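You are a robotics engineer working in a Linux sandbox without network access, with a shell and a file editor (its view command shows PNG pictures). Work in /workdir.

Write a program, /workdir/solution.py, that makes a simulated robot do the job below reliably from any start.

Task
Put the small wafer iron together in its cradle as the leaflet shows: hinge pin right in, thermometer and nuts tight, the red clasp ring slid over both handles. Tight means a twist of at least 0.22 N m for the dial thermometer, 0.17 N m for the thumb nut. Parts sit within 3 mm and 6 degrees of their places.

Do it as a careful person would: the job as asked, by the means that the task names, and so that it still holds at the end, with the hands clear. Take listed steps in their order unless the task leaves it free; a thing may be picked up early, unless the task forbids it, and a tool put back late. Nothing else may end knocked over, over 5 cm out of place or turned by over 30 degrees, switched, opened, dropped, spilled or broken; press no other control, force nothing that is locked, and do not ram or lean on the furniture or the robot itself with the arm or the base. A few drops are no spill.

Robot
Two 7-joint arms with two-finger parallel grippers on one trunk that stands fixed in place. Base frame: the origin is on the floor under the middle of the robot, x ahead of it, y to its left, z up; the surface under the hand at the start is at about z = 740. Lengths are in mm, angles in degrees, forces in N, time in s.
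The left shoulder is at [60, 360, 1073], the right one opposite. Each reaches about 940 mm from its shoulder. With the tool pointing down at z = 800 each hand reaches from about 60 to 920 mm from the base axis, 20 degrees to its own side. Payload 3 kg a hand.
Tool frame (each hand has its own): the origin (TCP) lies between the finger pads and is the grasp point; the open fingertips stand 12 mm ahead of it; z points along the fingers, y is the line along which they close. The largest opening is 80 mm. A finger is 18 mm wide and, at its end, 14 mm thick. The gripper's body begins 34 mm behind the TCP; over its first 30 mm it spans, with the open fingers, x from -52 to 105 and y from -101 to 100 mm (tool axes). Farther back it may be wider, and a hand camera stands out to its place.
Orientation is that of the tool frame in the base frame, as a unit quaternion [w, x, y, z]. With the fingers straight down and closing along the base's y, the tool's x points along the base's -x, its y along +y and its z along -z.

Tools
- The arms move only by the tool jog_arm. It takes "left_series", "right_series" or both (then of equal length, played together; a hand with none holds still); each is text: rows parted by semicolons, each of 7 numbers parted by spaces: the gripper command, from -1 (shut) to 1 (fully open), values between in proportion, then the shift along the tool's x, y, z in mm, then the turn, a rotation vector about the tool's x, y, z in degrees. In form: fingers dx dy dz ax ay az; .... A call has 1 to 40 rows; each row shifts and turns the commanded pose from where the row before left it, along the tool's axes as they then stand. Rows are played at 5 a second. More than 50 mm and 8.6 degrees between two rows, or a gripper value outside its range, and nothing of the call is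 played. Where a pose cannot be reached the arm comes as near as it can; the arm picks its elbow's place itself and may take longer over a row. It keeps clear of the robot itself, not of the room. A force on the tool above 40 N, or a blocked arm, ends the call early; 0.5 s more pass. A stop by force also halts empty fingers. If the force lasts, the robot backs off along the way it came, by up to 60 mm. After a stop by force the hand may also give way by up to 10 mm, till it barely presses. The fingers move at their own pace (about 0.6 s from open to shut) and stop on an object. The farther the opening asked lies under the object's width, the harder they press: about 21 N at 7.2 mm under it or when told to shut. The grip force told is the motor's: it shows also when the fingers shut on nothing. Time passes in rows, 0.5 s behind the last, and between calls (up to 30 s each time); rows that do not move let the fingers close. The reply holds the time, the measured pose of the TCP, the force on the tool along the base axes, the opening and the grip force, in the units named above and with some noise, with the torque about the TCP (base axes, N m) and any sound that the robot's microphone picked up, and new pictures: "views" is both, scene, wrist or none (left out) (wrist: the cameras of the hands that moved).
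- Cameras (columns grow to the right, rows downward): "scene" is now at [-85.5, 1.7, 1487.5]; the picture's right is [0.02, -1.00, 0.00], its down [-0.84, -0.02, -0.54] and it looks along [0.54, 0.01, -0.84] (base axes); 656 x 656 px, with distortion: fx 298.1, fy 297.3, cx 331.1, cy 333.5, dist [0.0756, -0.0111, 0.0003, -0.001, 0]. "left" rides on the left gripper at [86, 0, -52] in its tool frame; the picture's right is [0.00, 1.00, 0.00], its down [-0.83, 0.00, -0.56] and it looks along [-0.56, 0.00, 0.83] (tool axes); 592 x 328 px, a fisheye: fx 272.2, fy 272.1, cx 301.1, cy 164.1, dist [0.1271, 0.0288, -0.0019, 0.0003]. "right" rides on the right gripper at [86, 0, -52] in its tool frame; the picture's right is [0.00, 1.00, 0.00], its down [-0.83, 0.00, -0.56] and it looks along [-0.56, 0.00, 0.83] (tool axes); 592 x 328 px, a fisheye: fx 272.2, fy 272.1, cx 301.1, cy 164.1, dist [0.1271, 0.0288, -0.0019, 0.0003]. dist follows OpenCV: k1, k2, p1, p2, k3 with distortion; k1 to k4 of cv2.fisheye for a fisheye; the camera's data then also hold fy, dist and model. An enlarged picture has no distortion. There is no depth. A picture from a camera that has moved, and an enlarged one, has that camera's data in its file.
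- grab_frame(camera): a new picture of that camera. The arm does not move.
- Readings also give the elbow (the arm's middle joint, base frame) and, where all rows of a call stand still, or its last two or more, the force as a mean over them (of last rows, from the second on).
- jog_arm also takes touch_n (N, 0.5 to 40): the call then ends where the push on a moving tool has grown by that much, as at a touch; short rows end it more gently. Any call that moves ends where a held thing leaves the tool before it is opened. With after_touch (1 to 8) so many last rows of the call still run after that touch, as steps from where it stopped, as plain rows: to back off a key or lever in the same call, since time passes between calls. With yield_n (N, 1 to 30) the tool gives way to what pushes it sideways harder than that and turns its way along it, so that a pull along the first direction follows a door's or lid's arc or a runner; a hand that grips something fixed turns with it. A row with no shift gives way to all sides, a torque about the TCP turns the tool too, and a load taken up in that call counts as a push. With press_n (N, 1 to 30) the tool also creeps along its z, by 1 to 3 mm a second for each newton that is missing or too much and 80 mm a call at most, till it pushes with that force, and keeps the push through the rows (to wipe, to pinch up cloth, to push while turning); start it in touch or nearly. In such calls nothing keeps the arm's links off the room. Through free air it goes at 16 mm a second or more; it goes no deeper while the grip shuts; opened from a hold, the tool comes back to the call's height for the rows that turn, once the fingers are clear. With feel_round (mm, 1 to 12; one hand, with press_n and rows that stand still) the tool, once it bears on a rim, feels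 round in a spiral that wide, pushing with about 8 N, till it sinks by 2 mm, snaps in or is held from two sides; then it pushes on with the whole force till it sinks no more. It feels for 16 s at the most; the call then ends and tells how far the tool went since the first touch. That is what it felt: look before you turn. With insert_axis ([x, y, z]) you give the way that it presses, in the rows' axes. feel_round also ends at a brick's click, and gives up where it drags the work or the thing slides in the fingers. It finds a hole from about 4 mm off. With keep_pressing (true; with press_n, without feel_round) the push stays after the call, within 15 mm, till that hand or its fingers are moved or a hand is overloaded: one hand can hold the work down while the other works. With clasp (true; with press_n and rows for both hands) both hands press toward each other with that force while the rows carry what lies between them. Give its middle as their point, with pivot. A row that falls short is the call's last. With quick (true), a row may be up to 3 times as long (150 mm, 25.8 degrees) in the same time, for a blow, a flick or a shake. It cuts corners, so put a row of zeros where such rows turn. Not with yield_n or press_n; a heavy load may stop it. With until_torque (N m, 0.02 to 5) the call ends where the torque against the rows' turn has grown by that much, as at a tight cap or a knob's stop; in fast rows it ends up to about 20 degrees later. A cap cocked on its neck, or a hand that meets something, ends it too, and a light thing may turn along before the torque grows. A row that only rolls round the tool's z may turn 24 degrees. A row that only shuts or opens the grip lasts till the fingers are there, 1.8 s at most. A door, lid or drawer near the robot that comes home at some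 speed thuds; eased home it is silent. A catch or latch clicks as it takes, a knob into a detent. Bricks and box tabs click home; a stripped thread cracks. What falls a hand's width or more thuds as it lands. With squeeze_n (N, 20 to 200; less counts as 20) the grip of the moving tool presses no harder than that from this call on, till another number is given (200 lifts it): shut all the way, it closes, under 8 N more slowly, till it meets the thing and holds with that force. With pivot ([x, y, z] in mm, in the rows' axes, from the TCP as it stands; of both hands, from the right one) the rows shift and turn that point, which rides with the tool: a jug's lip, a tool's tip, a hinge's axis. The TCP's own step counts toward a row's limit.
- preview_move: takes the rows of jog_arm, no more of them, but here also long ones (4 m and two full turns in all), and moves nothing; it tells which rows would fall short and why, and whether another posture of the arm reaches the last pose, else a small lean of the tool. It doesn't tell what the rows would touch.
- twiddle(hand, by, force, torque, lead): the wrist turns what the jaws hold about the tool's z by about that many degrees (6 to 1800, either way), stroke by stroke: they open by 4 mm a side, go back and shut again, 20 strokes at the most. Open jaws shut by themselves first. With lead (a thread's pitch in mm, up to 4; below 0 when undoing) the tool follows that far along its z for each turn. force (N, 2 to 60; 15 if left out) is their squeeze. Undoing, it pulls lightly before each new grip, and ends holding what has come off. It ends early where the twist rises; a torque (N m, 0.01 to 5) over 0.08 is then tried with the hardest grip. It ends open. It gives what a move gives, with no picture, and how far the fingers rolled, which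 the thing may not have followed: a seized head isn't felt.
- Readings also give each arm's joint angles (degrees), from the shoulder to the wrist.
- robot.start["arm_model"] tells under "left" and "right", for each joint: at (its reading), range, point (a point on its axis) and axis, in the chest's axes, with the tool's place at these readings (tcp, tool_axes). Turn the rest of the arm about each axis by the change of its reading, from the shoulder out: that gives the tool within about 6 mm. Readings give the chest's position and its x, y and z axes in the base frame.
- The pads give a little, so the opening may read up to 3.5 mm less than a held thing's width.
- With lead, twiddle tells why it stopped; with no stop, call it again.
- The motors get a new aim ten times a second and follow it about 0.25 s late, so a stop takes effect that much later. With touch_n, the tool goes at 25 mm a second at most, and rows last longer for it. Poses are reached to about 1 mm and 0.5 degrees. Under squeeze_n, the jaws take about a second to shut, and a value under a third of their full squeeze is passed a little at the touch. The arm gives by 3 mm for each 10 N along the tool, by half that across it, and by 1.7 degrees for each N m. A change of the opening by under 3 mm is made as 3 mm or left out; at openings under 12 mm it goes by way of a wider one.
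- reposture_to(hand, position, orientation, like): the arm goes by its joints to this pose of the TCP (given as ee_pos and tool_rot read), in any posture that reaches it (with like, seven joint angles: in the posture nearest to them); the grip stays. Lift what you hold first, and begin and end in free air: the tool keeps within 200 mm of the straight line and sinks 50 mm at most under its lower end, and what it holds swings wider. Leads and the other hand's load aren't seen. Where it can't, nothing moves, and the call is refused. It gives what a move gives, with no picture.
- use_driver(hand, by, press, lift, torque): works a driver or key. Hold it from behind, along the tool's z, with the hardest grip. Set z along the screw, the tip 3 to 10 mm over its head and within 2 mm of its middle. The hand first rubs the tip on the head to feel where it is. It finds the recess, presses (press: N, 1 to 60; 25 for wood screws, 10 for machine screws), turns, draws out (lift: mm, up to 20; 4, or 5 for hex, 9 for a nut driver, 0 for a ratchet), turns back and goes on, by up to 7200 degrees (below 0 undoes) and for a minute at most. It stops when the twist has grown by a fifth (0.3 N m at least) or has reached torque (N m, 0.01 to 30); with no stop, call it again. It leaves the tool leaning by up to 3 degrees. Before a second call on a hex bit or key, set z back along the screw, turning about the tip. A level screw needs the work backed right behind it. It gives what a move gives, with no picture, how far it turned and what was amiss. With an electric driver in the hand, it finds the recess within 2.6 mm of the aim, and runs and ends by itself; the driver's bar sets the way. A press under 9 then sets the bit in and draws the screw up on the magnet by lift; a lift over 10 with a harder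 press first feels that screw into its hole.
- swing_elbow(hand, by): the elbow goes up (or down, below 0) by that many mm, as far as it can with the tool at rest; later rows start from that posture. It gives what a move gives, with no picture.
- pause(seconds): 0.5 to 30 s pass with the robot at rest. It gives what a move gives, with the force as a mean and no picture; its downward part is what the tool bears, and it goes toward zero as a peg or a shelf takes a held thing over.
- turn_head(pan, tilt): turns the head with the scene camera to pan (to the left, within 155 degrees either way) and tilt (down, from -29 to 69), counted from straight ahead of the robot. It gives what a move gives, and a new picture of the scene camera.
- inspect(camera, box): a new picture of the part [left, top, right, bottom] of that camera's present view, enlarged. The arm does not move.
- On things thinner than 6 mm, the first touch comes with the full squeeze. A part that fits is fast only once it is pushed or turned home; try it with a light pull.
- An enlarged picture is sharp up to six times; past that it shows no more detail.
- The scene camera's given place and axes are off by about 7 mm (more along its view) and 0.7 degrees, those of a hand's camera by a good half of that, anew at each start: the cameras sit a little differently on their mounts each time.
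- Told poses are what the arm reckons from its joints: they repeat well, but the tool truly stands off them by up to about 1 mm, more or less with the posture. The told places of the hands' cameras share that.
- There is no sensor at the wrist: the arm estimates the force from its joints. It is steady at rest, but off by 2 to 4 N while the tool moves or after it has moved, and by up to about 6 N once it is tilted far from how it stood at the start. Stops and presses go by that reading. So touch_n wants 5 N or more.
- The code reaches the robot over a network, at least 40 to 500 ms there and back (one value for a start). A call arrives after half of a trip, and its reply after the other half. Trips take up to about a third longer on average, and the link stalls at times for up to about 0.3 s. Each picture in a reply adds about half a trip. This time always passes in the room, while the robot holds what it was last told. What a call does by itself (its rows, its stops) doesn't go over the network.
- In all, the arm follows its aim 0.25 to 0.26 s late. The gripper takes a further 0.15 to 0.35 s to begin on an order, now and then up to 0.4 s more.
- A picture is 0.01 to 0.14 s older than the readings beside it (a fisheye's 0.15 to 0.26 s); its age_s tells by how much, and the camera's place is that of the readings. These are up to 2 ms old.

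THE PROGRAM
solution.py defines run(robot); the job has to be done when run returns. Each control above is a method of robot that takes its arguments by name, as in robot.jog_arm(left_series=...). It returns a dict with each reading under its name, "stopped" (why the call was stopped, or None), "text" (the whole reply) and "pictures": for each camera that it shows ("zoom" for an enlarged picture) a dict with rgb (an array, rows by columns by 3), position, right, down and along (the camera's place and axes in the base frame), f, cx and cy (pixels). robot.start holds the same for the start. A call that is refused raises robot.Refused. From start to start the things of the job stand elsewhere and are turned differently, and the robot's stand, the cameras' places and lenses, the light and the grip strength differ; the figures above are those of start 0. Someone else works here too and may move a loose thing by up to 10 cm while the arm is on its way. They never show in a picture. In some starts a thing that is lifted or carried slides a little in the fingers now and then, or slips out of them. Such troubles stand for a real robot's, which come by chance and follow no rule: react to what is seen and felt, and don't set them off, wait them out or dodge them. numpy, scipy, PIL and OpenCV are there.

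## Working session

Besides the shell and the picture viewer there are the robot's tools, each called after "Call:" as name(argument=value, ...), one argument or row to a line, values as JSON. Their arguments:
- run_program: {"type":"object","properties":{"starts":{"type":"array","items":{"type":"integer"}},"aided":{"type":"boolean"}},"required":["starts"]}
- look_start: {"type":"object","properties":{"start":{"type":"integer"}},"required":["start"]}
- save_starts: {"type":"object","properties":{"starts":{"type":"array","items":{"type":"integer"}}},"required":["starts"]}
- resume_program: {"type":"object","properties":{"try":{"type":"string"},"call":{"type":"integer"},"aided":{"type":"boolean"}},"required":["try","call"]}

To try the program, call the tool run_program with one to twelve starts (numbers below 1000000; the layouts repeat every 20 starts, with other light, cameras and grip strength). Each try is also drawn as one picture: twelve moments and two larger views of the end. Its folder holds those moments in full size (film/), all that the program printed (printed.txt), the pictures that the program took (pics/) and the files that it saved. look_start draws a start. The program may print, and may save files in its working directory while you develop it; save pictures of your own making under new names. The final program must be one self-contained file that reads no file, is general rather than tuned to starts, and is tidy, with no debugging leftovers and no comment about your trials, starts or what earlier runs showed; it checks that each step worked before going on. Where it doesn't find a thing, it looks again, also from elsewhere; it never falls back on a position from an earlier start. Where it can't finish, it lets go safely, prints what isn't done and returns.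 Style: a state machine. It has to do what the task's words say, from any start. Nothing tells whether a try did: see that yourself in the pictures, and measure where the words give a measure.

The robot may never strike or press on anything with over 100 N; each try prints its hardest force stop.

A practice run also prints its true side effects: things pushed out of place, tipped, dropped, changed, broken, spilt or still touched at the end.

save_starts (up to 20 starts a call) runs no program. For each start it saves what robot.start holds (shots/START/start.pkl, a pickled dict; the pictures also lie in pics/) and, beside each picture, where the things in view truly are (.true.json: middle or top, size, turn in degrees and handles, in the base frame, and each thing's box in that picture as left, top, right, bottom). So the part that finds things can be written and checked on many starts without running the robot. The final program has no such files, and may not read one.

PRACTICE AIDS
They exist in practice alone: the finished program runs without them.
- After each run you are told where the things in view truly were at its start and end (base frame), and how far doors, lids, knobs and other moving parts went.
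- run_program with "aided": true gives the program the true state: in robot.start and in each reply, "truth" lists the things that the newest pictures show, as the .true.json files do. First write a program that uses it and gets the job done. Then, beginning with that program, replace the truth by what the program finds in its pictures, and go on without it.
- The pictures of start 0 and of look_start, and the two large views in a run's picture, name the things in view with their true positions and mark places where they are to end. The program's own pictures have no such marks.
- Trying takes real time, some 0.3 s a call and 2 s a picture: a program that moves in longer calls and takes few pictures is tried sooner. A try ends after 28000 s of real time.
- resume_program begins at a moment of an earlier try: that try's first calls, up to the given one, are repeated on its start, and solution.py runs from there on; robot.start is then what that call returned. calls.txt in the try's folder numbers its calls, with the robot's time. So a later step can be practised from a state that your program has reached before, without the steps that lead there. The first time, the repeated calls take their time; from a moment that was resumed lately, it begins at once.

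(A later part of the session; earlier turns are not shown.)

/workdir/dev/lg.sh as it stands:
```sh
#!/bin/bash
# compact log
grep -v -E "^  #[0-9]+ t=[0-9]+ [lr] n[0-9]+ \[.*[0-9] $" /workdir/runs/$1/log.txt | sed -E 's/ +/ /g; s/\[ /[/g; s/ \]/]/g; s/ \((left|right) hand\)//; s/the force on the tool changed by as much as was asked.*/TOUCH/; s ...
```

Call:
run_program(
  starts=[91,93,100,101,102,103,104,105,106,107,108,111],
)

```text
start 91: the program ran to its end; ended at 842 s after 428 calls; force stops 0; side effects: none; picture: runs/034_start91/film.png
truly, at the start (base frame, mm): upper baking plate middle [524.0, -24.0, 766.0], turned 99.0 degrees; hinge pin middle [561.0, -317.0, 756.0], turned -92.0 degrees; heat cover middle [851.0, 227.0, 751.0], turned 51.0 degrees; handle grip middle [693.0, -384.0, 747.0], turned 93.0 degrees; clasp ring middle [458.0, -428.0, 747.0], turned 167.0 degrees; heat spacer middle [805.0, -155.0, 745.0], turned 174.0 degrees; heat spacer middle [792.0, -238.0, 745.0], turned 108.0 degrees; dial thermometer middle [765.0, -409.0, 752.0], turned 151.0 degrees; thumb nut middle [606.0, -420.0, 754.0], turned 35.0 degrees; thumb nut middle [556.0, -492.0, 752.0], turned 94.0 degrees; iron parts board middle [562.0, -382.0, 746.0], turned -92.0 degrees; small iron lower half middle [742.0, -105.0, 779.0], turned -90.0 degrees
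truly, at the end (base frame, mm): upper baking plate middle [701.0, -104.0, 802.0], turned -96.0 degrees; hinge pin middle [561.0, -317.0, 756.0], turned -92.0 degrees; heat cover middle [851.0, 227.0, 751.0], turned 51.0 degrees; handle grip middle [693.0, -384.0, 747.0], turned 93.0 degrees; clasp ring middle [458.0, -428.0, 747.0], turned 167.0 degrees; heat spacer middle [620.0, 75.0, 745.0], turned -89.0 degrees; heat spacer middle [581.0, 15.0, 745.0], turned -131.0 degrees; dial thermometer middle [765.0, -409.0, 752.0], turned 151.0 degrees; thumb nut middle [606.0, -420.0, 754.0], turned 35.0 degrees; thumb nut middle [556.0, -492.0, 752.0], turned 94.0 degrees; pan support middle [812.0, 477.0, 775.0], turned -90.0 degrees; pan support middle [772.0, 477.0, 775.0], turned -90.0 degrees; pan support middle [732.0, 477.0, 775.0], turned -90.0 degrees; support rack middle [752.0, 470.0, 751.0], turned -90.0 degrees; pan support middle [692.0, 477.0, 775.0], turned -90.0 degrees; burner cup middle [617.0, 505.0, 766.0], turned -90.0 degrees
truly, parts that move: take-home box left lid wing turns from 90 (shut) to 0 (open) degrees: 0 at the start, 0 to 0 on the way, 0 at the end; take-home box left back ear turns from 90 (shut) to 0 (open) degrees: 0 at the start, 0 to 0 on the way, 0 at the end; take-home box lid flap turns from 90 (shut) to 0 (open) degrees: 0 at the start, 0 to 0 on the way, 0 at the end; take-home box lid turns from 90 (shut) to 0 (open) degrees: 0 at the start, 0 to 0 on the way, 0 at the end; take-home box right lid wing turns from 90 (shut) to 0 (open) degrees: 0 at the start, 0 to 0 on the way, 0 at the end
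[109] carry: the upper plate has slipped in the fingers
[124] search: the upper plate is lost
[193] choose: the upper plate is not in sight
[264] choose: the upper plate is not in sight
[343] choose: the upper plate is not in sight
[428] choose: the upper plate is not in sight
dev stop 428

start 93: the program ran to its end; ended at 1123 s after 434 calls; force stops 0; side effects: none; picture: runs/034_start93/film.png
truly, at the start (base frame, mm): upper baking plate middle [531.0, 185.0, 766.0], turned -90.0 degrees; hinge pin middle [526.0, -121.0, 756.0], turned -89.0 degrees; heat cover middle [734.0, 421.0, 751.0], turned 17.0 degrees; handle grip middle [777.0, -294.0, 747.0], turned -179.0 degrees; clasp ring middle [593.0, -422.0, 754.0], turned -3.0 degrees; heat spacer middle [457.0, -33.0, 745.0], turned 78.0 degrees; heat spacer middle [483.0, -359.0, 745.0], turned 63.0 degrees; dial thermometer middle [755.0, -225.0, 752.0], turned 159.0 degrees; thumb nut middle [545.0, -197.0, 754.0], turned -134.0 degrees; thumb nut middle [577.0, -248.0, 754.0], turned -89.0 degrees; small iron lower half middle [692.0, 45.0, 779.0], turned -90.0 degrees; iron parts board middle [529.0, -186.0, 746.0], turned -89.0 degrees; take-home box lid flap middle [602.0, -572.0, 741.0], turned to 0.0 degrees (shut 90.0, open 0.0); leaflet middle [925.0, -23.0, 873.0], turned -96.0 degrees
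truly, at the end (base frame, mm): upper baking plate middle [691.0, 45.0, 801.0], turned -90.0 degrees; hinge pin middle [687.0, 221.0, 784.0], turned -90.0 degrees; heat cover middle [692.0, 127.0, 799.0], turned 1.0 degrees; handle grip middle [691.0, -48.0, 805.0], turned -90.0 degrees; clasp ring middle [691.0, -116.0, 778.0], turned 90.0 degrees; heat spacer middle [691.0, -78.0, 793.0], turned 62.0 degrees; heat spacer middle [692.0, -18.0, 793.0], turned 91.0 degrees; dial thermometer middle [692.0, 127.0, 822.0], turned 166.0 degrees; thumb nut middle [691.0, -78.0, 818.0], turned -133.0 degrees; thumb nut middle [691.0, -18.0, 818.0], turned -90.0 degrees; gas knob middle [471.0, 685.0, 768.0], turned -90.0 degrees; knob rest middle [477.0, 685.0, 746.0], turned -90.0 degrees; take-home box left lid wing middle [498.0, -668.0, 741.0], turned to 0.0 degrees (shut 90.0, open 0.0); take-home box left back ear middle [489.0, -774.0, 741.0], turned to 0.0 degrees (shut 90.0, open 0.0); burner cap middle [512.0, 585.0, 748.0], turned -90.0 degrees; burner cup middle [567.0, 655.0, 766.0], turned -90.0 degrees
truly, parts that move: take-home box lid flap turns from 90 (shut) to 0 (open) degrees: 0 at the start, 0 to 0 on the way, 0 at the end; take-home box left lid wing turns from 90 (shut) to 0 (open) degrees: 0 at the start, 0 to 0 on the way, 0 at the end; take-home box left back ear turns from 90 (shut) to 0 (open) degrees: 0 at the start, 0 to 0 on the way, 0 at the end; take-home box left side turns from 90 (shut) to 0 (open) degrees: 0 at the start, 0 to 0 on the way, 0 at the end; take-home box lid turns from 90 (shut) to 0 (open) degrees: 0 at the start, 0 to 0 on the way, 0 at the end; take-home box right lid wing turns from 90 (shut) to 0 (open) degrees: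 0 at the start, 0 to 0 on the way, 0 at the end
The wafer iron is put together.

start 100: the program ran to its end; ended at 1305 s after 421 calls; force stops 0; side effects: none; picture: runs/034_start100/film.png
truly, at the start (base frame, mm): upper baking plate middle [404.0, 263.0, 766.0], turned 86.0 degrees; hinge pin middle [424.0, -180.0, 756.0], turned -90.0 degrees; heat cover middle [663.0, 319.0, 751.0], turned -4.0 degrees; handle grip middle [588.0, -387.0, 747.0], turned 124.0 degrees; clasp ring middle [447.0, -456.0, 754.0], turned 149.0 degrees; heat spacer middle [364.0, -48.0, 745.0], turned -113.0 degrees; heat spacer middle [477.0, -66.0, 745.0], turned -14.0 degrees; dial thermometer middle [643.0, -254.0, 752.0], turned 140.0 degrees; thumb nut middle [457.0, -250.0, 754.0], turned -90.0 degrees; thumb nut middle [414.0, -399.0, 746.0], turned 157.0 degrees; small iron lower half middle [592.0, -5.0, 779.0], turned -90.0 degrees; iron parts board middle [427.0, -245.0, 746.0], turned -90.0 degrees; leaflet middle [823.0, -14.0, 873.0], turned -95.0 degrees
truly, at the end (base frame, mm): upper baking plate middle [591.0, -5.0, 801.0], turned -90.0 degrees; hinge pin middle [586.0, 171.0, 784.0], turned -91.0 degrees; heat cover middle [591.0, 76.0, 799.0], turned -34.0 degrees; handle grip middle [591.0, -98.0, 805.0], turned 90.0 degrees; clasp ring middle [590.0, -166.0, 778.0], turned -91.0 degrees; heat spacer middle [591.0, -68.0, 793.0], turned -97.0 degrees; heat spacer middle [591.0, -128.0, 793.0], turned 16.0 degrees; dial thermometer middle [591.0, 77.0, 822.0], turned 154.0 degrees; thumb nut middle [591.0, -128.0, 818.0], turned -89.0 degrees; thumb nut middle [591.0, -68.0, 818.0], turned 172.0 degrees; gas knob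 middle [371.0, 635.0, 768.0], turned -90.0 degrees; knob rest middle [377.0, 635.0, 746.0], turned -90.0 degrees; take-home box left lid wing middle [399.0, -717.0, 741.0], turned to 0.0 degrees (shut 90.0, open 0.0); burner cup middle [467.0, 605.0, 766.0], turned -90.0 degrees; take-home box left back ear middle [389.0, -824.0, 741.0], turned to 0.0 degrees (shut 90.0, open 0.0); burner cap middle [412.0, 535.0, 748.0], turned -90.0 degrees
truly, parts that move: take-home box left lid wing turns from 90 (shut) to 0 (open) degrees: 0 at the start, 0 to 0 on the way, 0 at the end; take-home box left back ear turns from 90 (shut) to 0 (open) degrees: 0 at the start, 0 to 0 on the way, 0 at the end; take-home box lid turns from 90 (shut) to 0 (open) degrees: 0 at the start, 0 to 0 on the way, 0 at the end; take-home box lid flap turns from 90 (shut) to 0 (open) degrees: 0 at the start, 0 to 0 on the way, 0 at the end; take-home box right lid wing turns from 90 (shut) to 0 (open) degrees: 0 at the start, 0 to 0 on the way, 0 at the end
The wafer iron is put together.

start 101: the program ran to its end; ended at 380 s after 234 calls; force stops 0; side effects: none; picture: runs/034_start101/film.png
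truly, at the start (base frame, mm): upper baking plate middle [407.0, 176.0, 766.0], turned 98.0 degrees; hinge pin middle [411.0, -259.0, 756.0], turned -85.0 degrees; heat cover middle [610.0, 190.0, 751.0], turned -96.0 degrees; handle grip middle [602.0, -399.0, 747.0], turned 96.0 degrees; clasp ring middle [450.0, -501.0, 754.0], turned 122.0 degrees; heat spacer middle [677.0, -170.0, 745.0], turned -20.0 degrees; heat spacer middle [426.0, -107.0, 745.0], turned 28.0 degrees; dial thermometer middle [754.0, -280.0, 752.0], turned -158.0 degrees; thumb nut middle [450.0, -326.0, 754.0], turned -85.0 degrees; thumb nut middle [487.0, -408.0, 754.0], turned -44.0 degrees; iron parts board middle [420.0, -324.0, 746.0], turned -85.0 degrees; small iron lower half middle [592.0, -105.0, 779.0], turned -90.0 degrees; leaflet middle [835.0, -11.0, 873.0], turned -94.0 degrees
truly, at the end (base frame, mm): upper baking plate middle [594.0, -107.0, 801.0], turned -90.0 degrees; hinge pin middle [589.0, 69.0, 784.0], turned -91.0 degrees; heat cover middle [595.0, -24.0, 799.0], turned -110.0 degrees; handle grip middle [602.0, -399.0, 747.0], turned 96.0 degrees; clasp ring middle [450.0, -501.0, 754.0], turned 122.0 degrees; heat spacer middle [391.0, -45.0, 745.0], turned 31.0 degrees; heat spacer middle [426.0, -107.0, 745.0], turned 28.0 degrees; dial thermometer middle [701.0, -247.0, 752.0], turned -89.0 degrees; thumb nut middle [450.0, -326.0, 754.0], turned -85.0 degrees; thumb nut middle [487.0, -408.0, 754.0], turned -44.0 degrees; small iron lower half middle [592.0, -105.0, 779.0], turned -91.0 degrees; leaflet middle [835.0, -11.0, 873.0], turned -94.0 degrees; iron parts board middle [420.0, -324.0, 746.0], turned -85.0 degrees; gas knob middle [371.0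, 535.0, 768.0], turned -90.0 degrees; knob rest middle [377.0, 535.0, 746.0], turned -90.0 degrees; burner cup middle [467.0, 505.0, 766.0], turned -90.0 degrees
truly, parts that move: take-home box left lid wing turns from 90 (shut) to 0 (open) degrees: 0 at the start, 0 to 0 on the way, 0 at the end; take-home box lid flap turns from 90 (shut) to 0 (open) degrees: 0 at the start, 0 to 0 on the way, 0 at the end; take-home box lid turns from 90 (shut) to 0 (open) degrees: 0 at the start, 0 to 0 on the way, 0 at the end; take-home box left back ear turns from 90 (shut) to 0 (open) degrees: 0 at the start, 0 to 0 on the way, 0 at the end
[162] carry: the part has slipped out of the fingers
[178] measure: the thermometer is not where it was
[192] measure: the thermometer is not where it was
[206] measure: the thermometer is not where it was
[220] measure: the thermometer is not where it was
[234] measure: the thermometer is not where it was
dev stop 234

start 102: the program ran to its end; ended at 1145 s after 421 calls; force stops 0; side effects: none; picture: runs/034_start102/film.png
truly, at the start (base frame, mm): upper baking plate middle [402.0, 94.0, 766.0], turned -93.0 degrees; hinge pin middle [412.0, -226.0, 756.0], turned -88.0 degrees; heat cover middle [599.0, 321.0, 751.0], turned 147.0 degrees; handle grip middle [574.0, -353.0, 747.0], turned -82.0 degrees; clasp ring middle [431.0, -516.0, 754.0], turned 176.0 degrees; heat spacer middle [437.0, -149.0, 745.0], turned -87.0 degrees; heat spacer middle [339.0, -385.0, 749.0], turned -157.0 degrees; dial thermometer middle [689.0, -359.0, 752.0], turned 32.0 degrees; thumb nut middle [455.0, -267.0, 754.0], turned -12.0 degrees; thumb nut middle [518.0, -489.0, 746.0], turned 9.0 degrees; iron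 parts board middle [417.0, -291.0, 746.0], turned -88.0 degrees; small iron lower half middle [592.0, -55.0, 779.0], turned -90.0 degrees; take-home box lid flap middle [502.0, -672.0, 741.0], turned to 0.0 degrees (shut 90.0, open 0.0)
truly, at the end (base frame, mm): upper baking plate middle [591.0, -55.0, 801.0], turned -90.0 degrees; hinge pin middle [587.0, 121.0, 784.0], turned -92.0 degrees; heat cover middle [592.0, 26.0, 799.0], turned 118.0 degrees; handle grip middle [592.0, -148.0, 805.0], turned -89.0 degrees; clasp ring middle [591.0, -215.0, 778.0], turned -90.0 degrees; heat spacer middle [591.0, -118.0, 793.0], turned -71.0 degrees; heat spacer middle [592.0, -178.0, 793.0], turned -167.0 degrees; dial thermometer middle [591.0, 27.0, 822.0], turned 46.0 degrees; thumb nut middle [591.0, -178.0, 818.0], turned -11.0 degrees; thumb nut middle [591.0, -118.0, 818.0], turned 36.0 degrees; gas knob middle [371.0, 585.0, 768.0], turned -90.0 degrees; take-home box left lid wing middle [399.0, -767.0, 741.0], turned to 0.0 degrees (shut 90.0, open 0.0); knob rest middle [377.0, 585.0, 746.0], turned -90.0 degrees; burner cup middle [467.0, 555.0, 766.0], turned -90.0 degrees; take-home box left back ear middle [389.0, -874.0, 741.0], turned to 0.0 degrees (shut 90.0, open 0.0); take-home box lid flap middle [502.0, -672.0, 741.0], turned to 0.0 degrees (shut 90.0, open 0.0)
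truly, parts that move: take-home box lid flap turns from 90 (shut) to 0 (open) degrees: 0 at the start, 0 to 0 on the way, 0 at the end; take-home box left lid wing turns from 90 (shut) to 0 (open) degrees: 0 at the start, 0 to 0 on the way, 0 at the end; take-home box left back ear turns from 90 (shut) to 0 (open) degrees: 0 at the start, 0 to 0 on the way, 0 at the end; take-home box lid turns from 90 (shut) to 0 (open) degrees: 0 at the start, 0 to 0 on the way, 0 at the end; take-home box back wall turns from 90 (shut) to 0 (open) degrees: -0 at the start, -0 to -0 on the way, -0 at the end; take-home box right lid wing turns from 90 (shut) to 0 (open) degrees: 0 at the start, 0 to 0 on the way, 0 at the end
The wafer iron is put together.

start 103: the program ran to its end; ended at 1307 s after 468 calls; force stops 0; side effects: none; picture: runs/034_start103/film.png
truly, at the start (base frame, mm): upper baking plate middle [415.0, 167.0, 766.0], turned -88.0 degrees; hinge pin middle [424.0, -180.0, 756.0], turned -90.0 degrees; heat cover middle [616.0, 278.0, 751.0], turned -52.0 degrees; handle grip middle [631.0, -347.0, 747.0], turned 11.0 degrees; clasp ring middle [329.0, -262.0, 754.0], turned -164.0 degrees; heat spacer middle [373.0, -141.0, 753.0], turned -100.0 degrees; heat spacer middle [405.0, -435.0, 745.0], turned 57.0 degrees; dial thermometer middle [555.0, -271.0, 752.0], turned 15.0 degrees; thumb nut middle [441.0, -288.0, 754.0], turned 32.0 degrees; thumb nut middle [426.0, -357.0, 751.0], turned -176.0 degrees; small iron lower half middle [592.0, -5.0, 779.0], turned -90.0 degrees; iron parts board middle [427.0, -245.0, 746.0], turned -90.0 degrees; leaflet middle [847.0, -61.0, 873.0], turned -96.0 degrees; take-home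 box lid flap middle [502.0, -622.0, 741.0], turned to 0.0 degrees (shut 90.0, open 0.0)
truly, at the end (base frame, mm): upper baking plate middle [592.0, -5.0, 801.0], turned -90.0 degrees; hinge pin middle [587.0, 171.0, 784.0], turned -91.0 degrees; heat cover middle [592.0, 77.0, 799.0], turned -98.0 degrees; handle grip middle [591.0, -98.0, 805.0], turned 90.0 degrees; clasp ring middle [591.0, -166.0, 778.0], turned 90.0 degrees; heat spacer middle [591.0, -69.0, 793.0], turned -86.0 degrees; heat spacer middle [591.0, -128.0, 793.0], turned 87.0 degrees; dial thermometer middle [592.0, 77.0, 822.0], turned 24.0 degrees; thumb nut middle [591.0, -68.0, 818.0], turned 31.0 degrees; thumb nut middle [591.0, -128.0, 818.0], turned 155.0 degrees; gas knob middle [371.0, 635.0, 768.0], turned -90.0 degrees; knob rest middle [377.0, 635.0, 746.0], turned -90.0 degrees; take-home box left lid wing middle [399.0, -717.0, 741.0], turned to 0.0 degrees (shut 90.0, open 0.0); burner cup middle [467.0, 605.0, 766.0], turned -90.0 degrees; take-home box left back ear middle [389.0, -824.0, 741.0], turned to 0.0 degrees (shut 90.0, open 0.0); burner cap middle [412.0, 535.0, 748.0], turned -90.0 degrees
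truly, parts that move: take-home box lid flap turns from 90 (shut) to 0 (open) degrees: 0 at the start, 0 to 0 on the way, 0 at the end; take-home box left lid wing turns from 90 (shut) to 0 (open) degrees: 0 at the start, 0 to 0 on the way, 0 at the end; take-home box left back ear turns from 90 (shut) to 0 (open) degrees: 0 at the start, 0 to 0 on the way, 0 at the end; take-home box lid turns from 90 (shut) to 0 (open) degrees: 0 at the start, 0 to 0 on the way, 0 at the end; take-home box back wall turns from 90 (shut) to 0 (open) degrees: -0 at the start, -0 to -0 on the way, -0 at the end
[112] grasp: the heat cover has been moved
[131] grasp: the heat cover has been moved
[150] grasp: the heat cover has been moved
The wafer iron is put together.

start 104: the program ran to its end; ended at 1263 s after 444 calls; force stops 0; side effects: none; picture: runs/034_start104/film.png
truly, at the start (base frame, mm): upper baking plate middle [342.0, 265.0, 766.0], turned -80.0 degrees; hinge pin middle [374.0, -130.0, 756.0], turned -90.0 degrees; heat cover middle [556.0, 345.0, 751.0], turned 155.0 degrees; handle grip middle [333.0, 2.0, 747.0], turned 92.0 degrees; clasp ring middle [293.0, -386.0, 754.0], turned -2.0 degrees; heat spacer middle [435.0, -3.0, 745.0], turned 82.0 degrees; heat spacer middle [471.0, -186.0, 745.0], turned -83.0 degrees; dial thermometer middle [535.0, -192.0, 752.0], turned -38.0 degrees; thumb nut middle [381.0, -168.0, 754.0], turned 37.0 degrees; thumb nut middle [436.0, -252.0, 754.0], turned 4.0 degrees; leaflet middle [795.0, 141.0, 873.0], turned -81.0 degrees; small iron lower half middle [542.0, 45.0, 779.0], turned -90.0 degrees; iron parts board middle [377.0, -195.0, 746.0], turned -90.0 degrees
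truly, at the end (base frame, mm): upper baking plate middle [542.0, 45.0, 801.0], turned -90.0 degrees; hinge pin middle [536.0, 221.0, 784.0], turned -90.0 degrees; heat cover middle [542.0, 126.0, 799.0], turned 124.0 degrees; handle grip middle [541.0, -48.0, 805.0], turned 90.0 degrees; clasp ring middle [541.0, -116.0, 778.0], turned -89.0 degrees; heat spacer middle [541.0, -78.0, 793.0], turned 68.0 degrees; heat spacer middle [541.0, -18.0, 793.0], turned 21.0 degrees; dial thermometer middle [542.0, 127.0, 822.0], turned 4.0 degrees; thumb nut middle [541.0, -78.0, 818.0], turned 37.0 degrees; thumb nut middle [541.0, -18.0, 818.0], turned 2.0 degrees; gas knob middle [321.0, 685.0, 768.0], turned -90.0 degrees; burner cup middle [417.0, 655.0, 766.0], turned -90.0 degrees; knob rest middle [327.0, 685.0, 746.0], turned -90.0 degrees; take-home box left lid wing middle [348.0, -668.0, 741.0], turned to 0.0 degrees (shut 90.0, open 0.0); take-home box left back ear middle [339.0, -774.0, 741.0], turned to 0.0 degrees (shut 90.0, open 0.0); burner cap middle [362.0, 585.0, 748.0], turned -90.0 degrees
truly, parts that move: take-home box left lid wing turns from 90 (shut) to 0 (open) degrees: 0 at the start, 0 to 0 on the way, 0 at the end; take-home box lid turns from 90 (shut) to 0 (open) degrees: 0 at the start, 0 to 0 on the way, 0 at the end; take-home box left back ear turns from 90 (shut) to 0 (open) degrees: 0 at the start, 0 to 0 on the way, 0 at the end; take-home box back wall turns from 90 (shut) to 0 (open) degrees: -0 at the start, -0 to -0 on the way, -0 at the end; take-home box left side turns from 90 (shut) to 0 (open) degrees: 0 at the start, 0 to 0 on the way, 0 at the end; take-home box lid flap turns from 90 (shut) to 0 (open) degrees: 0 at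 the start, 0 to 0 on the way, 0 at the end
[59] grasp: the part has slipped out of the fingers
[240] grasp: the spacer has been moved
The wafer iron is put together.

start 105: the program ran to its end; ended at 1265 s after 437 calls; force stops 0; side effects: none; picture: runs/034_start105/film.png
truly, at the start (base frame, mm): upper baking plate middle [485.0, 297.0, 766.0], turned 101.0 degrees; hinge pin middle [503.0, -160.0, 756.0], turned -90.0 degrees; heat cover middle [715.0, 232.0, 751.0], turned 63.0 degrees; handle grip middle [534.0, 15.0, 747.0], turned -76.0 degrees; clasp ring middle [609.0, -412.0, 754.0], turned 130.0 degrees; heat spacer middle [799.0, -258.0, 745.0], turned -61.0 degrees; heat spacer middle [488.0, -374.0, 745.0], turned 83.0 degrees; dial thermometer middle [730.0, -277.0, 752.0], turned -58.0 degrees; thumb nut middle [535.0, -230.0, 754.0], turned -90.0 degrees; thumb nut middle [537.0, -311.0, 754.0], turned -132.0 degrees; small iron lower half middle [692.0, -5.0, 779.0], turned -90.0 degrees; iron parts board middle [506.0, -225.0, 746.0], turned -90.0 degrees; take-home box lid flap middle [602.0, -622.0, 741.0], turned to 0.0 degrees (shut 90.0, open 0.0)
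truly, at the end (base frame, mm): upper baking plate middle [692.0, -5.0, 801.0], turned -90.0 degrees; hinge pin middle [686.0, 171.0, 784.0], turned -91.0 degrees; heat cover middle [691.0, 76.0, 799.0], turned 63.0 degrees; handle grip middle [692.0, -98.0, 805.0], turned -89.0 degrees; clasp ring middle [691.0, -165.0, 778.0], turned -90.0 degrees; heat spacer middle [692.0, -67.0, 793.0], turned -45.0 degrees; heat spacer middle [692.0, -128.0, 793.0], turned 98.0 degrees; dial thermometer middle [691.0, 77.0, 822.0], turned -48.0 degrees; thumb nut middle [692.0, -128.0, 818.0], turned -106.0 degrees; thumb nut middle [692.0, -68.0, 818.0], turned -118.0 degrees; gas knob middle [471.0, 635.0, 768.0], turned -90.0 degrees; knob rest middle [477.0, 635.0, 746.0], turned -90.0 degrees; take-home box left lid wing middle [499.0, -717.0, 741.0], turned to 0.0 degrees (shut 90.0, open 0.0); take-home box left back ear middle [489.0, -824.0, 741.0], turned to 0.0 degrees (shut 90.0, open 0.0); burner cup middle [567.0, 605.0, 766.0], turned -90.0 degrees; burner cap middle [512.0, 535.0, 748.0], turned -90.0 degrees
truly, parts that move: take-home box lid flap turns from 90 (shut) to 0 (open) degrees: 0 at the start, 0 to 0 on the way, 0 at the end; take-home box left lid wing turns from 90 (shut) to 0 (open) degrees: 0 at the start, 0 to 0 on the way, 0 at the end; take-home box left back ear turns from 90 (shut) to 0 (open) degrees: 0 at the start, 0 to 0 on the way, 0 at the end; take-home box left side turns from 90 (shut) to 0 (open) degrees: 0 at the start, 0 to 0 on the way, 0 at the end; take-home box lid turns from 90 (shut) to 0 (open) degrees: 0 at the start, 0 to 0 on the way, 0 at the end; take-home box right lid wing turns from 90 (shut) to 0 (open) degrees: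 0 at the start, 0 to 0 on the way, 0 at the end
The wafer iron is put together.

start 106: the program ran to its end; ended at 1226 s after 448 calls; force stops 0; side effects: none; picture: runs/034_start106/film.png
truly, at the start (base frame, mm): upper baking plate middle [550.0, 193.0, 766.0], turned -91.0 degrees; hinge pin middle [550.0, -90.0, 756.0], turned -87.0 degrees; heat cover middle [777.0, 365.0, 751.0], turned 87.0 degrees; handle grip middle [908.0, -318.0, 747.0], turned 31.0 degrees; clasp ring middle [698.0, -252.0, 754.0], turned -142.0 degrees; heat spacer middle [665.0, -186.0, 745.0], turned 122.0 degrees; heat spacer middle [586.0, -322.0, 745.0], turned -111.0 degrees; dial thermometer middle [801.0, -189.0, 752.0], turned -107.0 degrees; thumb nut middle [611.0, -153.0, 754.0], turned 41.0 degrees; thumb nut middle [606.0, -261.0, 752.0], turned 76.0 degrees; iron parts board middle [556.0, -154.0, 746.0], turned -87.0 degrees; small iron lower half middle [742.0, 45.0, 779.0], turned -90.0 degrees; take-home box lid flap middle [652.0, -572.0, 741.0], turned to 0.0 degrees (shut 90.0, open 0.0); burner cap middle [562.0, 585.0, 748.0], turned -90.0 degrees; pan support middle [692.0, 627.0, 775.0], turned -90.0 degrees
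truly, at the end (base frame, mm): upper baking plate middle [741.0, 44.0, 801.0], turned -90.0 degrees; hinge pin middle [736.0, 220.0, 784.0], turned -93.0 degrees; heat cover middle [742.0, 126.0, 799.0], turned 72.0 degrees; handle grip middle [741.0, -49.0, 805.0], turned 89.0 degrees; clasp ring middle [740.0, -116.0, 778.0], turned -90.0 degrees; heat spacer middle [741.0, -18.0, 793.0], turned 164.0 degrees; heat spacer middle [741.0, -79.0, 793.0], turned -79.0 degrees; dial thermometer middle [742.0, 127.0, 822.0], turned -102.0 degrees; thumb nut middle [741.0, -18.0, 818.0], turned 38.0 degrees; thumb nut middle [741.0, -78.0, 818.0], turned -123.0 degrees; gas knob middle [521.0, 685.0, 768.0], turned -90.0 degrees; knob rest middle [527.0, 685.0, 746.0], turned -90.0 degrees; take-home box left back ear middle [539.0, -774.0, 741.0], turned to 0.0 degrees (shut 90.0, open 0.0); take-home box left lid wing middle [548.0, -668.0, 741.0], turned to 0.0 degrees (shut 90.0, open 0.0); burner cap middle [562.0, 585.0, 748.0], turned -90.0 degrees; burner cup middle [617.0, 655.0, 766.0], turned -90.0 degrees
truly, parts that move: take-home box lid flap turns from 90 (shut) to 0 (open) degrees: 0 at the start, 0 to 0 on the way, 0 at the end; take-home box left back ear turns from 90 (shut) to 0 (open) degrees: 0 at the start, 0 to 0 on the way, 0 at the end; take-home box left lid wing turns from 90 (shut) to 0 (open) degrees: 0 at the start, 0 to 0 on the way, 0 at the end; take-home box left side turns from 90 (shut) to 0 (open) degrees: 0 at the start, 0 to 0 on the way, 0 at the end; take-home box lid turns from 90 (shut) to 0 (open) degrees: 0 at the start, 0 to 0 on the way, 0 at the end; take-home box right lid wing turns from 90 (shut) to 0 (open) degrees: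 0 at the start, 0 to 0 on the way, 0 at the end
The wafer iron is put together.

start 107: the program ran to its end; ended at 1187 s after 480 calls; force stops 0; side effects: none; picture: runs/034_start107/film.png
truly, at the start (base frame, mm): upper baking plate middle [542.0, 263.0, 766.0], turned 101.0 degrees; hinge pin middle [563.0, -173.0, 756.0], turned -95.0 degrees; heat cover middle [741.0, 373.0, 751.0], turned -174.0 degrees; handle grip middle [723.0, -335.0, 747.0], turned -68.0 degrees; clasp ring middle [588.0, -422.0, 754.0], turned 125.0 degrees; heat spacer middle [484.0, -259.0, 753.0], turned -162.0 degrees; heat spacer middle [605.0, 8.0, 745.0], turned -14.0 degrees; dial thermometer middle [853.0, -283.0, 752.0], turned -124.0 degrees; thumb nut middle [568.0, -273.0, 754.0], turned 35.0 degrees; thumb nut middle [635.0, -390.0, 746.0], turned -162.0 degrees; iron parts board middle [560.0, -238.0, 746.0], turned -95.0 degrees; small iron lower half middle [742.0, -5.0, 779.0], turned -90.0 degrees; burner cap middle [562.0, 535.0, 748.0], turned -90.0 degrees; pan support middle [692.0, 577.0, 775.0], turned -90.0 degrees; pan support middle [732.0, 577.0, 775.0], turned -90.0 degrees; burner cup middle [617.0, 605.0, 766.0], turned -90.0 degrees
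truly, at the end (base frame, mm): upper baking plate middle [742.0, -5.0, 801.0], turned -90.0 degrees; hinge pin middle [736.0, 171.0, 784.0], turned 90.0 degrees; heat cover middle [742.0, 77.0, 799.0], turned -178.0 degrees; handle grip middle [742.0, -98.0, 805.0], turned -89.0 degrees; clasp ring middle [742.0, -165.0, 778.0], turned 90.0 degrees; heat spacer middle [741.0, -68.0, 793.0], turned -124.0 degrees; heat spacer middle [742.0, -128.0, 793.0], turned -10.0 degrees; dial thermometer middle [742.0, 77.0, 822.0], turned -65.0 degrees; thumb nut middle [741.0, -128.0, 818.0], turned 22.0 degrees; thumb nut middle [742.0, -68.0, 818.0], turned -148.0 degrees; gas knob middle [521.0, 635.0, 768.0], turned -90.0 degrees; knob rest middle [527.0, 635.0, 746.0], turned -90.0 degrees; take-home box left lid wing middle [549.0, -717.0, 741.0], turned to 0.0 degrees (shut 90.0, open 0.0); take-home box left back ear middle [539.0, -824.0, 741.0], turned to 0.0 degrees (shut 90.0, open 0.0); burner cap middle [562.0, 535.0, 748.0], turned -90.0 degrees; burner cup middle [617.0, 605.0, 766.0], turned -90.0 degrees
truly, parts that move: take-home box left lid wing turns from 90 (shut) to 0 (open) degrees: 0 at the start, 0 to 0 on the way, 0 at the end; take-home box left back ear turns from 90 (shut) to 0 (open) degrees: 0 at the start, 0 to 0 on the way, 0 at the end; take-home box lid flap turns from 90 (shut) to 0 (open) degrees: 0 at the start, 0 to 0 on the way, 0 at the end; take-home box lid turns from 90 (shut) to 0 (open) degrees: 0 at the start, 0 to 0 on the way, 0 at the end; take-home box right lid wing turns from 90 (shut) to 0 (open) degrees: 0 at the start, 0 to 0 on the way, 0 at the end
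[85] grasp: the hinge pin has been moved
[143] carry: the part has slipped out of the fingers
The wafer iron is put together.

start 108: the program ran to its end; ended at 1215 s after 493 calls; force stops 0; side effects: none; picture: runs/034_start108/film.png
truly, at the start (base frame, mm): upper baking plate middle [350.0, 230.0, 766.0], turned -87.0 degrees; hinge pin middle [360.0, -45.0, 756.0], turned -92.0 degrees; heat cover middle [579.0, 509.0, 751.0], turned -90.0 degrees; handle grip middle [562.0, -70.0, 747.0], turned -14.0 degrees; clasp ring middle [385.0, -333.0, 754.0], turned -178.0 degrees; heat spacer middle [477.0, 29.0, 745.0], turned -25.0 degrees; heat spacer middle [467.0, -136.0, 745.0], turned -115.0 degrees; dial thermometer middle [486.0, -240.0, 752.0], turned 91.0 degrees; thumb nut middle [368.0, -172.0, 754.0], turned 86.0 degrees; thumb nut middle [476.0, -327.0, 746.0], turned -106.0 degrees; small iron lower half middle [542.0, 95.0, 779.0], turned -90.0 degrees; leaflet middle [747.0, 139.0, 873.0], turned -93.0 degrees; iron parts board middle [362.0, -110.0, 746.0], turned -92.0 degrees
truly, at the end (base frame, mm): upper baking plate middle [542.0, 94.0, 801.0], turned -90.0 degrees; hinge pin middle [537.0, 270.0, 784.0], turned -91.0 degrees; heat cover middle [542.0, 176.0, 799.0], turned -120.0 degrees; handle grip middle [541.0, 1.0, 805.0], turned -90.0 degrees; clasp ring middle [541.0, -67.0, 778.0], turned -91.0 degrees; heat spacer middle [542.0, 31.0, 793.0], turned 4.0 degrees; heat spacer middle [541.0, -28.0, 793.0], turned -72.0 degrees; dial thermometer middle [542.0, 176.0, 822.0], turned 113.0 degrees; thumb nut middle [541.0, -29.0, 818.0], turned 88.0 degrees; thumb nut middle [541.0, 31.0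, 818.0], turned -79.0 degrees; gas knob middle [321.0, 735.0, 768.0], turned -90.0 degrees; burner cup middle [417.0, 705.0, 766.0], turned -90.0 degrees; knob rest middle [327.0, 735.0, 746.0], turned -90.0 degrees; take-home box left back ear middle [339.0, -724.0, 741.0], turned to 0.0 degrees (shut 90.0, open 0.0); burner cap middle [362.0, 635.0, 748.0], turned -90.0 degrees; take-home box left lid wing middle [348.0, -618.0, 741.0], turned to 0.0 degrees (shut 90.0, open 0.0)
truly, parts that move: take-home box left back ear turns from 90 (shut) to 0 (open) degrees: 0 at the start, 0 to 0 on the way, 0 at the end; take-home box left lid wing turns from 90 (shut) to 0 (open) degrees: 0 at the start, 0 to 0 on the way, 0 at the end; take-home box left side turns from 90 (shut) to 0 (open) degrees: 0 at the start, 0 to 0 on the way, 0 at the end; take-home box back wall turns from 90 (shut) to 0 (open) degrees: -0 at the start, -0 to -0 on the way, -0 at the end; take-home box lid turns from 90 (shut) to 0 (open) degrees: 0 at the start, 0 to 0 on the way, 0 at the end; take-home box lid flap turns from 90 (shut) to 0 (open) degrees: 0 at the start, 0 to 0 on the way, 0 at the end; take-home box right lid wing turns from 90 (shut) to 0 (open) degrees: 0 at the start, 0 to 0 on the way, 0 at the end
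[451] grasp: the clasp ring has been moved
The wafer iron is put together.

start 111: the program ran to its end; ended at 369 s after 219 calls; force stops 0; side effects: none; picture: runs/034_start111/film.png
truly, at the start (base frame, mm): upper baking plate middle [524.0, -24.0, 766.0], turned 100.0 degrees; hinge pin middle [561.0, -317.0, 756.0], turned -92.0 degrees; heat cover middle [851.0, 227.0, 751.0], turned 51.0 degrees; handle grip middle [693.0, -384.0, 747.0], turned 93.0 degrees; clasp ring middle [458.0, -428.0, 747.0], turned 167.0 degrees; heat spacer middle [805.0, -155.0, 745.0], turned 174.0 degrees; dial thermometer middle [765.0, -408.0, 752.0], turned 151.0 degrees; thumb nut middle [606.0, -420.0, 754.0], turned 35.0 degrees; thumb nut middle [556.0, -491.0, 752.0], turned 94.0 degrees; iron parts board middle [562.0, -382.0, 746.0], turned -92.0 degrees
truly, at the end (base frame, mm): upper baking plate middle [743.0, -107.0, 801.0], turned -90.0 degrees; hinge pin middle [702.0, 86.0, 746.0], turned -83.0 degrees; heat cover middle [851.0, 227.0, 751.0], turned 51.0 degrees; handle grip middle [693.0, -384.0, 747.0], turned 93.0 degrees; clasp ring middle [458.0, -428.0, 747.0], turned 167.0 degrees; heat spacer middle [621.0, 76.0, 745.0], turned -66.0 degrees; heat spacer middle [581.0, 16.0, 745.0], turned -131.0 degrees; dial thermometer middle [765.0, -408.0, 752.0], turned 151.0 degrees; thumb nut middle [606.0, -420.0, 754.0], turned 35.0 degrees; thumb nut middle [556.0, -491.0, 752.0], turned 94.0 degrees; small iron lower half middle [742.0, -105.0, 779.0], turned -91.0 degrees; leaflet middle [989.0, -173.0, 873.0], turned -96.0 degrees; burner cap middle [562.0, 435.0, 748.0], turned -90.0 degrees; pan support middle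 [692.0, 477.0, 775.0], turned -90.0 degrees; pan support middle [732.0, 477.0, 775.0], turned -90.0 degrees; pan support middle [772.0, 477.0, 775.0], turned -90.0 degrees
truly, parts that move: take-home box left lid wing turns from 90 (shut) to 0 (open) degrees: 0 at the start, 0 to 0 on the way, 0 at the end; take-home box left back ear turns from 90 (shut) to 0 (open) degrees: 0 at the start, 0 to 0 on the way, 0 at the end; take-home box lid flap turns from 90 (shut) to 0 (open) degrees: 0 at the start, 0 to 0 on the way, 0 at the end
[145] push: the hinge pin stuck 19 mm short
[159] check: the hinge pin is not in its place
[177] measure: no hand can take the hinge pin
[191] measure: no hand can take the hinge pin
[205] measure: no hand can take the hinge pin
[219] measure: no hand can take the hinge pin
dev stop 219
```

```bash
cd /workdir; cat dev/around.sh; dev/around.sh 034_start91 92 126 260
```

```text
#!/bin/bash
# around.sh TRY fromcall tocall [width]
/workdir/dev/lg.sh $1 ${4:-170} | awk -v a=$2 -v b=$3 '/^== /{match($0,/call [0-9]+/); c=substr($0,RSTART+5,RLENGTH-5)+0} c>=a && c<=b' | grep -v -E "^ (stock|fit (lower|upper))" | sed -E 's/\{.touch_n.: ([0-9.]+)\}/T\1/; s/ \(call ([0-9]+)\)/ @\1/; s/stopped in row [0-9]+: //'
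== grasp upper plate @97
 #102 t=198 r n13 T8 [537.7 -104.5 766.4] err [-0.47 0.33 -0.14] [-0.1 0.1 0.3] F [-1. -0.2 0.1] J [27 31 1 127 -2 22 20] w 36.2 0.1 
== carry upper plate @104
!! trouble the upper plate has slipped in the fingers
== recover upper plate @109
== search upper plate @115
!! trouble the upper plate is lost
== recover upper plate @124
== survey upper plate @126
```

```bash
cd /workdir; dev/around.sh 034_start111 104 180 260
```

```text
== carry upper plate @104
 gauge upper plate [30] [0.3 0.1 0.1] [0.1 0. 0.] 0.75
 track lower half [31] [-0.59 -0.05 -0.08] [-0.01 0. 0.62] 0.71 0.2s
== push upper plate @114
 #115 t=217 r n24 T10 [741.3 -24.8 801.1] err [-0.13 0.06 9.59] [-0.1 0.1 0.1] F [0.9 -0.4 -2.6] J [8 63 29 66 -30 58 -142] w 21.4 25.4 TOUCH
== check upper plate @117
 track lower half [32] [-2.4 -0.58 -0.08] [-0. -0.01 -0.66] 0.72 0.2s
 best upper plate [32] [742. -106.6 800.1] z [-0. -0. 1.] 0.83 of [0.81 0.7 0.32] [-0.7 3.4]
== choose upper plate @118
 plan hinge pin 0.1s right 6.8 open 29.5 take [528. -316. 765.] yaw -2 sw [0. -15.] put [703. 71. 793.] yaw 1 sw [15. -15.]
== measure hinge pin @118
 plan hinge pin 0.1s right 6.8 open 29.5 take [529. -316. 765.] yaw -1 sw [-0. -15.] put [703. 71. 793.] yaw 1 sw [15. -15.]
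 best hinge pin [34, 35] [560.9 -316.5 755.] z [1. -0.03 0.] 0.86 of [0.86] 
== grasp hinge pin @127
 fit hinge pin [36] [-1.03 0.18 -0.1 0. 0. 0.] 0.81
 #132 t=247 r n14 T8 [527.9 -315.7 764.5] err [-0.13 -0.23 -0.11] [-0. 0.3 -0.1] F [0.5 -1.2 0.4] J [12 27 -6 148 -5 -10 13] w 30.4 0.1 
== carry hinge pin @134
 gauge hinge pin [37] [2.3 -0.3 3.] [0. 6.4 0.6] 0.73
 track lower half [38] [-0.3 0.35 0.] [0.01 -0. 0.71] 0.62 0.2s
 gauge hinge pin [39] [0.1 -0.1 -0.1] [0. 0.1 0.3] 0.75
== push hinge pin @143
 #144 t=267 r n45 T14 [653.3 71.4 792.6] err [-59.37 0.05 -0.55] [-0.2 0.4 -0.1] F [-1.5 0.6 0.] J [60 55 -25 86 -8 37 47] w 14.4 24.8 TOUCH
 #145 t=272 r n40 T20 [683.4 72.3 794.1] err [-29.27 0.95 0.95] [-0. -0. 0.1] F [-1.5 0.8 1.5] J [56 59 -24 78 -7 40 45] w 0.0 19.2 the held thing left the tool
!! trouble the hinge pin stuck 19 mm short
== recover hinge pin @145
== check hinge pin @149
 track lower half [40] [1.13 0.18 -0.1] [-0.01 -0. -0.92] 0.72 0.2s
 best hinge pin [40] [739.9 69.7 784.9] z [1. -0.01 -0.] 0.33 of [0.33 0.29 0.29] [-1.6 0.5]
 track lower half [41] [2.26 0.11 0.08] [0. 0.01 -0.38] 0.66 0.2s
 best hinge pin [41] [739.9 69.4 784.8] z [1. -0. -0.] 0.25 of [0.25 0.24 0.22] [-1.4 0.2]
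 track lower half [42] [0.91 -0.26 0.01] [-0. -0. -1.32] 0.58 0.2s
 best hinge pin [42] [734.4 69.1 784.4] z [1. -0.02 -0.] 0.29 of [0.28 0.23 0.23] [4.4 0.3]
 track lower half [43] [3.66 -0.42 0.05] [0.01 0. 0.56] 0.47 0.2s
 best hinge pin [43] [739.3 68.7 785.] z [1. 0.01 0.] 0.29 of [0.18 0.17 0.17] [-0.9 0.3]
!! trouble the hinge pin is not in its place
== recover hinge pin @159
== search hinge pin @161
== choose hinge pin @164
 plan hinge pin 0.0s None
== measure hinge pin @168
 plan hinge pin 0.0s None
 plan hinge pin 0.0s None
 plan hinge pin 0.0s None
 plan hinge pin 0.0s None
 plan hinge pin 0.0s None
 plan hinge pin 0.0s None
 plan hinge pin 0.0s None
 plan hinge pin 0.0s None
 plan hinge pin 0.0s None
 plan hinge pin 0.0s None
 plan hinge pin 0.0s None
 plan hinge pin 0.0s None
 plan hinge pin 0.0s None
 plan hinge pin 0.0s None
 plan hinge pin 0.0s None
 plan hinge pin 0.0s None
 plan hinge pin 0.0s None
 plan hinge pin 0.0s None
 plan hinge pin 0.0s None
 plan hinge pin 0.0s None
 plan hinge pin 0.0s None
 plan hinge pin 0.0s None
 plan hinge pin 0.0s None
 plan hinge pin 0.0s None
 plan hinge pin 0.0s None
 plan hinge pin 0.0s None
 plan hinge pin 0.0s None
 plan hinge pin 0.0s None
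 plan hinge pin 0.0s None
 plan hinge pin 0.0s None
 plan hinge pin 0.0s None
 plan hinge pin 0.0s None
 plan hinge pin 0.0s None
 best hinge pin [46, 47] [701.9 86.2 745.7] z [0.98 0.17 -0.1] 0.8 of [0.8] 
!! trouble no hand can take the hinge pin
== recover hinge pin @177
== search hinge pin @179
```

```bash
cd /workdir; grep -n -A40 "== grasp upper plate" runs/034_start91/log.txt | cut -c1-230 | head -60; python3 dev/vw.py 034_start91 28-33 -c 3 -s 500
```

```text
83:== grasp upper plate (call 97)
84-  #99 t=192 r n9 [ 538.6 -104.9  811.4] err [ 0.09  0.03 -0.39] [-0.1  0.1  0.1] F [-1.2 -0.3 -0.4] J [ 27  25   1 128  -2  27  19] w 36.2 0.1 
85-    fit upper plate [29] [-0.34  0.1  -0.25 -0.    0.   -0.14] 0.81
86-  #101 t=194 r n3 [ 538.2 -104.9  798.7] err [ 0.03 -0.07  0.16] [-0.1  0.1  0.3] F [-0.1 -0.6 -1.1] J [ 27  27   1 128  -2  25  20] w 36.2 0.0 
87-  #102 t=198 r n13 {'touch_n': 8} [ 537.7 -104.5  766.4] err [-0.47  0.33 -0.14] [-0.1  0.1  0.3] F [-1.  -0.2  0.1] J [ 27  31   1 127  -2  22  20] w 36.2 0.1 
88-  #103 t=199 r n1 [ 537.6 -104.6  766.4] err [-0.57  0.23 -0.14] [-0.1  0.1  0.3] F [-1.9 -1.4  1.4] J [ 27  31   1 127  -2  22  20] w 21.4 25.6 
89-  #104 t=201 r n7 [ 537.5 -105.   791.4] err [-0.67 -0.17 -0.14] [-0.4  0.1  0.2] F [-0.5 -0.7 -4.3] J [ 27  28   1 128  -2  25  20] w 5.3 26.0 
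90-== carry upper plate (call 104)
91-  #106 t=210 r n38 [708.7 -24.  833.1] err [1.1  1.01 3.07] [ 0.3 -0.  -0.1] F [-3.2 -2.5  2.6] J [   7   53   27   79  -26   54 -139] w 5.6 26.0 
92-  #108 t=213 r n2 [708.  -23.7 833.1] err [0.4  1.31 3.07] [ 0.3 -0.3 -0.1] F [-1.4 -0.3  7.6] J [   7   53   27   80  -27   54 -139] w 5.6 26.0 
93-!! trouble the upper plate has slipped in the fingers
94-== recover upper plate (call 109)
95-  #112 t=220 r n1 [707.8 -23.7 833.3] err [-0.2  0.   0.2] [ 0.2  0.  -0.3] F [ 0.  -1.1 -0.5] J [   7   53   27   80  -26   53 -139] w 27.5 0.1 
96-  #113 t=222 r n6 [706.6 -24.7 871.9] err [-1.13 -0.73 -6.2 ] [-0.7  0.1  0.5] F [-1.3 -1.3 -1.1] J [   6   49   28   80  -26   57 -140] w 27.5 0.1 
97-  #115 t=224 r n2 [707.8 -23.9 878.1] err [0.07 0.07 0.  ] [-0.1  0.1 -0.1] F [-1.  -1.  -0.3] J [   6   49   29   80  -25   57 -140] w 27.5 0.0 
98-== search upper plate (call 115)
99-  #117 t=230 r n27 [ 665.1 -113.9  914. ] err [ 0.62 -0.29  0.93] [ 0.1  0.1 -0.2] F [-0.9 -0.7 -1. ] J [ 21  28   1 103   0  49  12] w 27.5 0.0 
100-    stock 31 1.0s parts board(562,-382 0.55) hinge pin(560,-317 0.72) clasp ring(457,-427 0.67) thumb nut(606,-420 0.80) thumb nut(554,-491 0.35) heat cover(851,226 0.66) handle grip(693,-383 0.45) thermometer(764,-408 0.43) s
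101-  #120 t=236 r n13 [ 699.8 -148.2  912.6] err [-0.5   0.32 -0.47] [ 0.   0.3 -0.1] F [-1.5  0.  -1.1] J [  8  32  12  97  -8  52 -57] w 27.5 0.1 
102-    stock 32 0.3s parts board(562,-382 0.55) hinge pin(560,-317 0.72) clasp ring(457,-427 0.67) thumb nut(606,-420 0.80) thumb nut(554,-491 0.35) heat cover(851,226 0.60) handle grip(693,-383 0.45) thermometer(764,-408 0.43) s
103-  #123 t=242 r n23 [684.8 -68.1 913.1] err [-0.24 -0.09  0.03] [-0.1  0.3 -0.1] F [-0.1 -0.4 -0.4] J [ 34  35 -10  93   7  53  80] w 27.5 0.1 
104-    stock 33 1.4s clasp ring(457,-427 0.67) heat cover(851,226 0.60) parts board(562,-382 0.36) handle grip(693,-383 0.45) hinge pin(560,-317 0.41) thermometer(764,-408 0.43) thumb nut(606,-420 0.72) thumb nut(554,-491 0.35) s
105-!! trouble the upper plate is lost
106-== recover upper plate (call 124)
107-== survey upper plate (call 126)
108-  #128 t=252 r n22 [ 298.6 -699.6 1048.6] err [-1.4  0.4 -1.4] [ 0.2  0.  -0.2] F [-0.9 -0.3 -0.4] J [  1 -35 -52 143 -30  64 -30] w 27.5 0.0 
109-    stock 34 1.0s parts board(561,-382 0.36) handle grip(692,-384 0.70) hinge pin(560,-316 0.72) thermometer(763,-408 0.61) spacer(582,16 0.78) spacer(618,75 0.63)
110-    stock 35 1.2s parts board(562,-382 0.56) handle grip(692,-384 0.75) hinge pin(560,-316 0.72) thermometer(763,-408 0.61) clasp ring(457,-427 0.66) thumb nut(606,-420 0.80) thumb nut(555,-491 0.34) spacer(582,16 0.78) spacer
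111-    stock 36 0.6s parts board(562,-382 0.56) handle grip(692,-384 0.75) hinge pin(560,-316 0.72) thermometer(763,-408 0.61) clasp ring(457,-427 0.66) thumb nut(606,-420 0.80) thumb nut(555,-491 0.34) heat cover(851,226 0.79) s
112-  #133 t=262 r n22 [ 787.6 -160.1  918.6] err [ 0.92 -0.26  0.66] [ 0.1 -0.1 -0.1] F [-0.4 -2.3 -0.7] J [ 29  49 -20  70  17  64  62] w 27.5 0.1 
113-    stock 37 0.2s parts board(562,-382 0.56) hinge pin(560,-316 0.72) clasp ring(457,-427 0.66) thumb nut(606,-420 0.80) thumb nut(555,-491 0.34) heat cover(851,226 0.79) spacer(621,75 0.79) spacer(582,16 0.78) handle grip(693
114-  #136 t=268 r n22 [ 299.  -699.9 1048. ] err [-1.   0.1 -2. ] [-0.1 -0.2  0. ] F [ 0.  -1.6  0.2] J [  1 -35 -52 143 -30  64 -31] w 27.5 0.1 
115-  #138 t=274 l n22 [796.6 145.5 917.9] err [-0.46 -0.28 -0.04] [ 0.  -0.   0.3] F [ 0.4 -1.1  1.7] J [ 12  51   7  64  -6  65 -50] w 80.1 0.1 
116-    stock 38 0.4s parts board(562,-382 0.56) hinge pin(560,-316 0.72) clasp ring(457,-427 0.66) thumb nut(606,-420 0.80) thumb nut(555,-491 0.34) spacer(621,75 0.75) spacer(582,16 0.78) heat cover(851,227 0.53) handle grip(693
117-  #141 t=280 l n22 [ 299.8  700.1 1050.8] err [-0.2  0.1  0.8] [ 0.1 -0.1  0.1] F [ 1.5 -0.6  1.5] J [-28 -24 -25 144 -12  58 -45] w 80.1 0.1 
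118-  #143 t=284 r n13 [ 525.  -405.9  918.7] err [ 1.   -0.39  0.76] [ 0.  -0.  -0.4] F [-1.  -0.5 -0.2] J [ 17   1 -23 143   0  36  59] w 27.5 0.1 
119-    stock 39 1.4s clasp ring(457,-427 0.21) heat cover(851,227 0.53) parts board(562,-383 0.38) handle grip(692,-384 0.66) hinge pin(561,-317 0.41) thermometer(764,-408 0.33) thumb nut(606,-420 0.71) thumb nut(556,-490 0.28) s
120-  #146 t=288 r n9 [ 516.4 -190.   918.5] err [0.71 0.58 0.56] [ 0.3  0.  -0.1] F [ 0.1 -0.4 -0.6] J [ 29   4  -9 140   1  37  72] w 27.5 0.1 
121-    stock 40 0.8s thumb nut(606,-420 0.71) thumb nut(556,-490 0.28) parts board(562,-382 0.45) heat cover(851,227 0.53) handle grip(692,-384 0.73) hinge pin(561,-316 0.64) thermometer(765,-408 0.57) clasp ring(459,-426 0.34) s
122-  #149 t=293 r n8 [510.8   4.1 918.7] err [ 0.46 -0.39  0.76] [-0.1  0.  -0.2] F [-0.4 -1.2 -0.9] J [ 43  17  -4 120   2  43  81] w 27.5 0.1 
123-    stock 41 1.1s handle grip(692,-384 0.73) clasp ring(459,-426 0.34) parts board(561,-392 0.43) heat cover(851,227 0.53) hinge pin(560,-321 0.45) thermometer(765,-408 0.57) thumb nut(606,-420 0.54) thumb nut(559,-514 0.23) s
```

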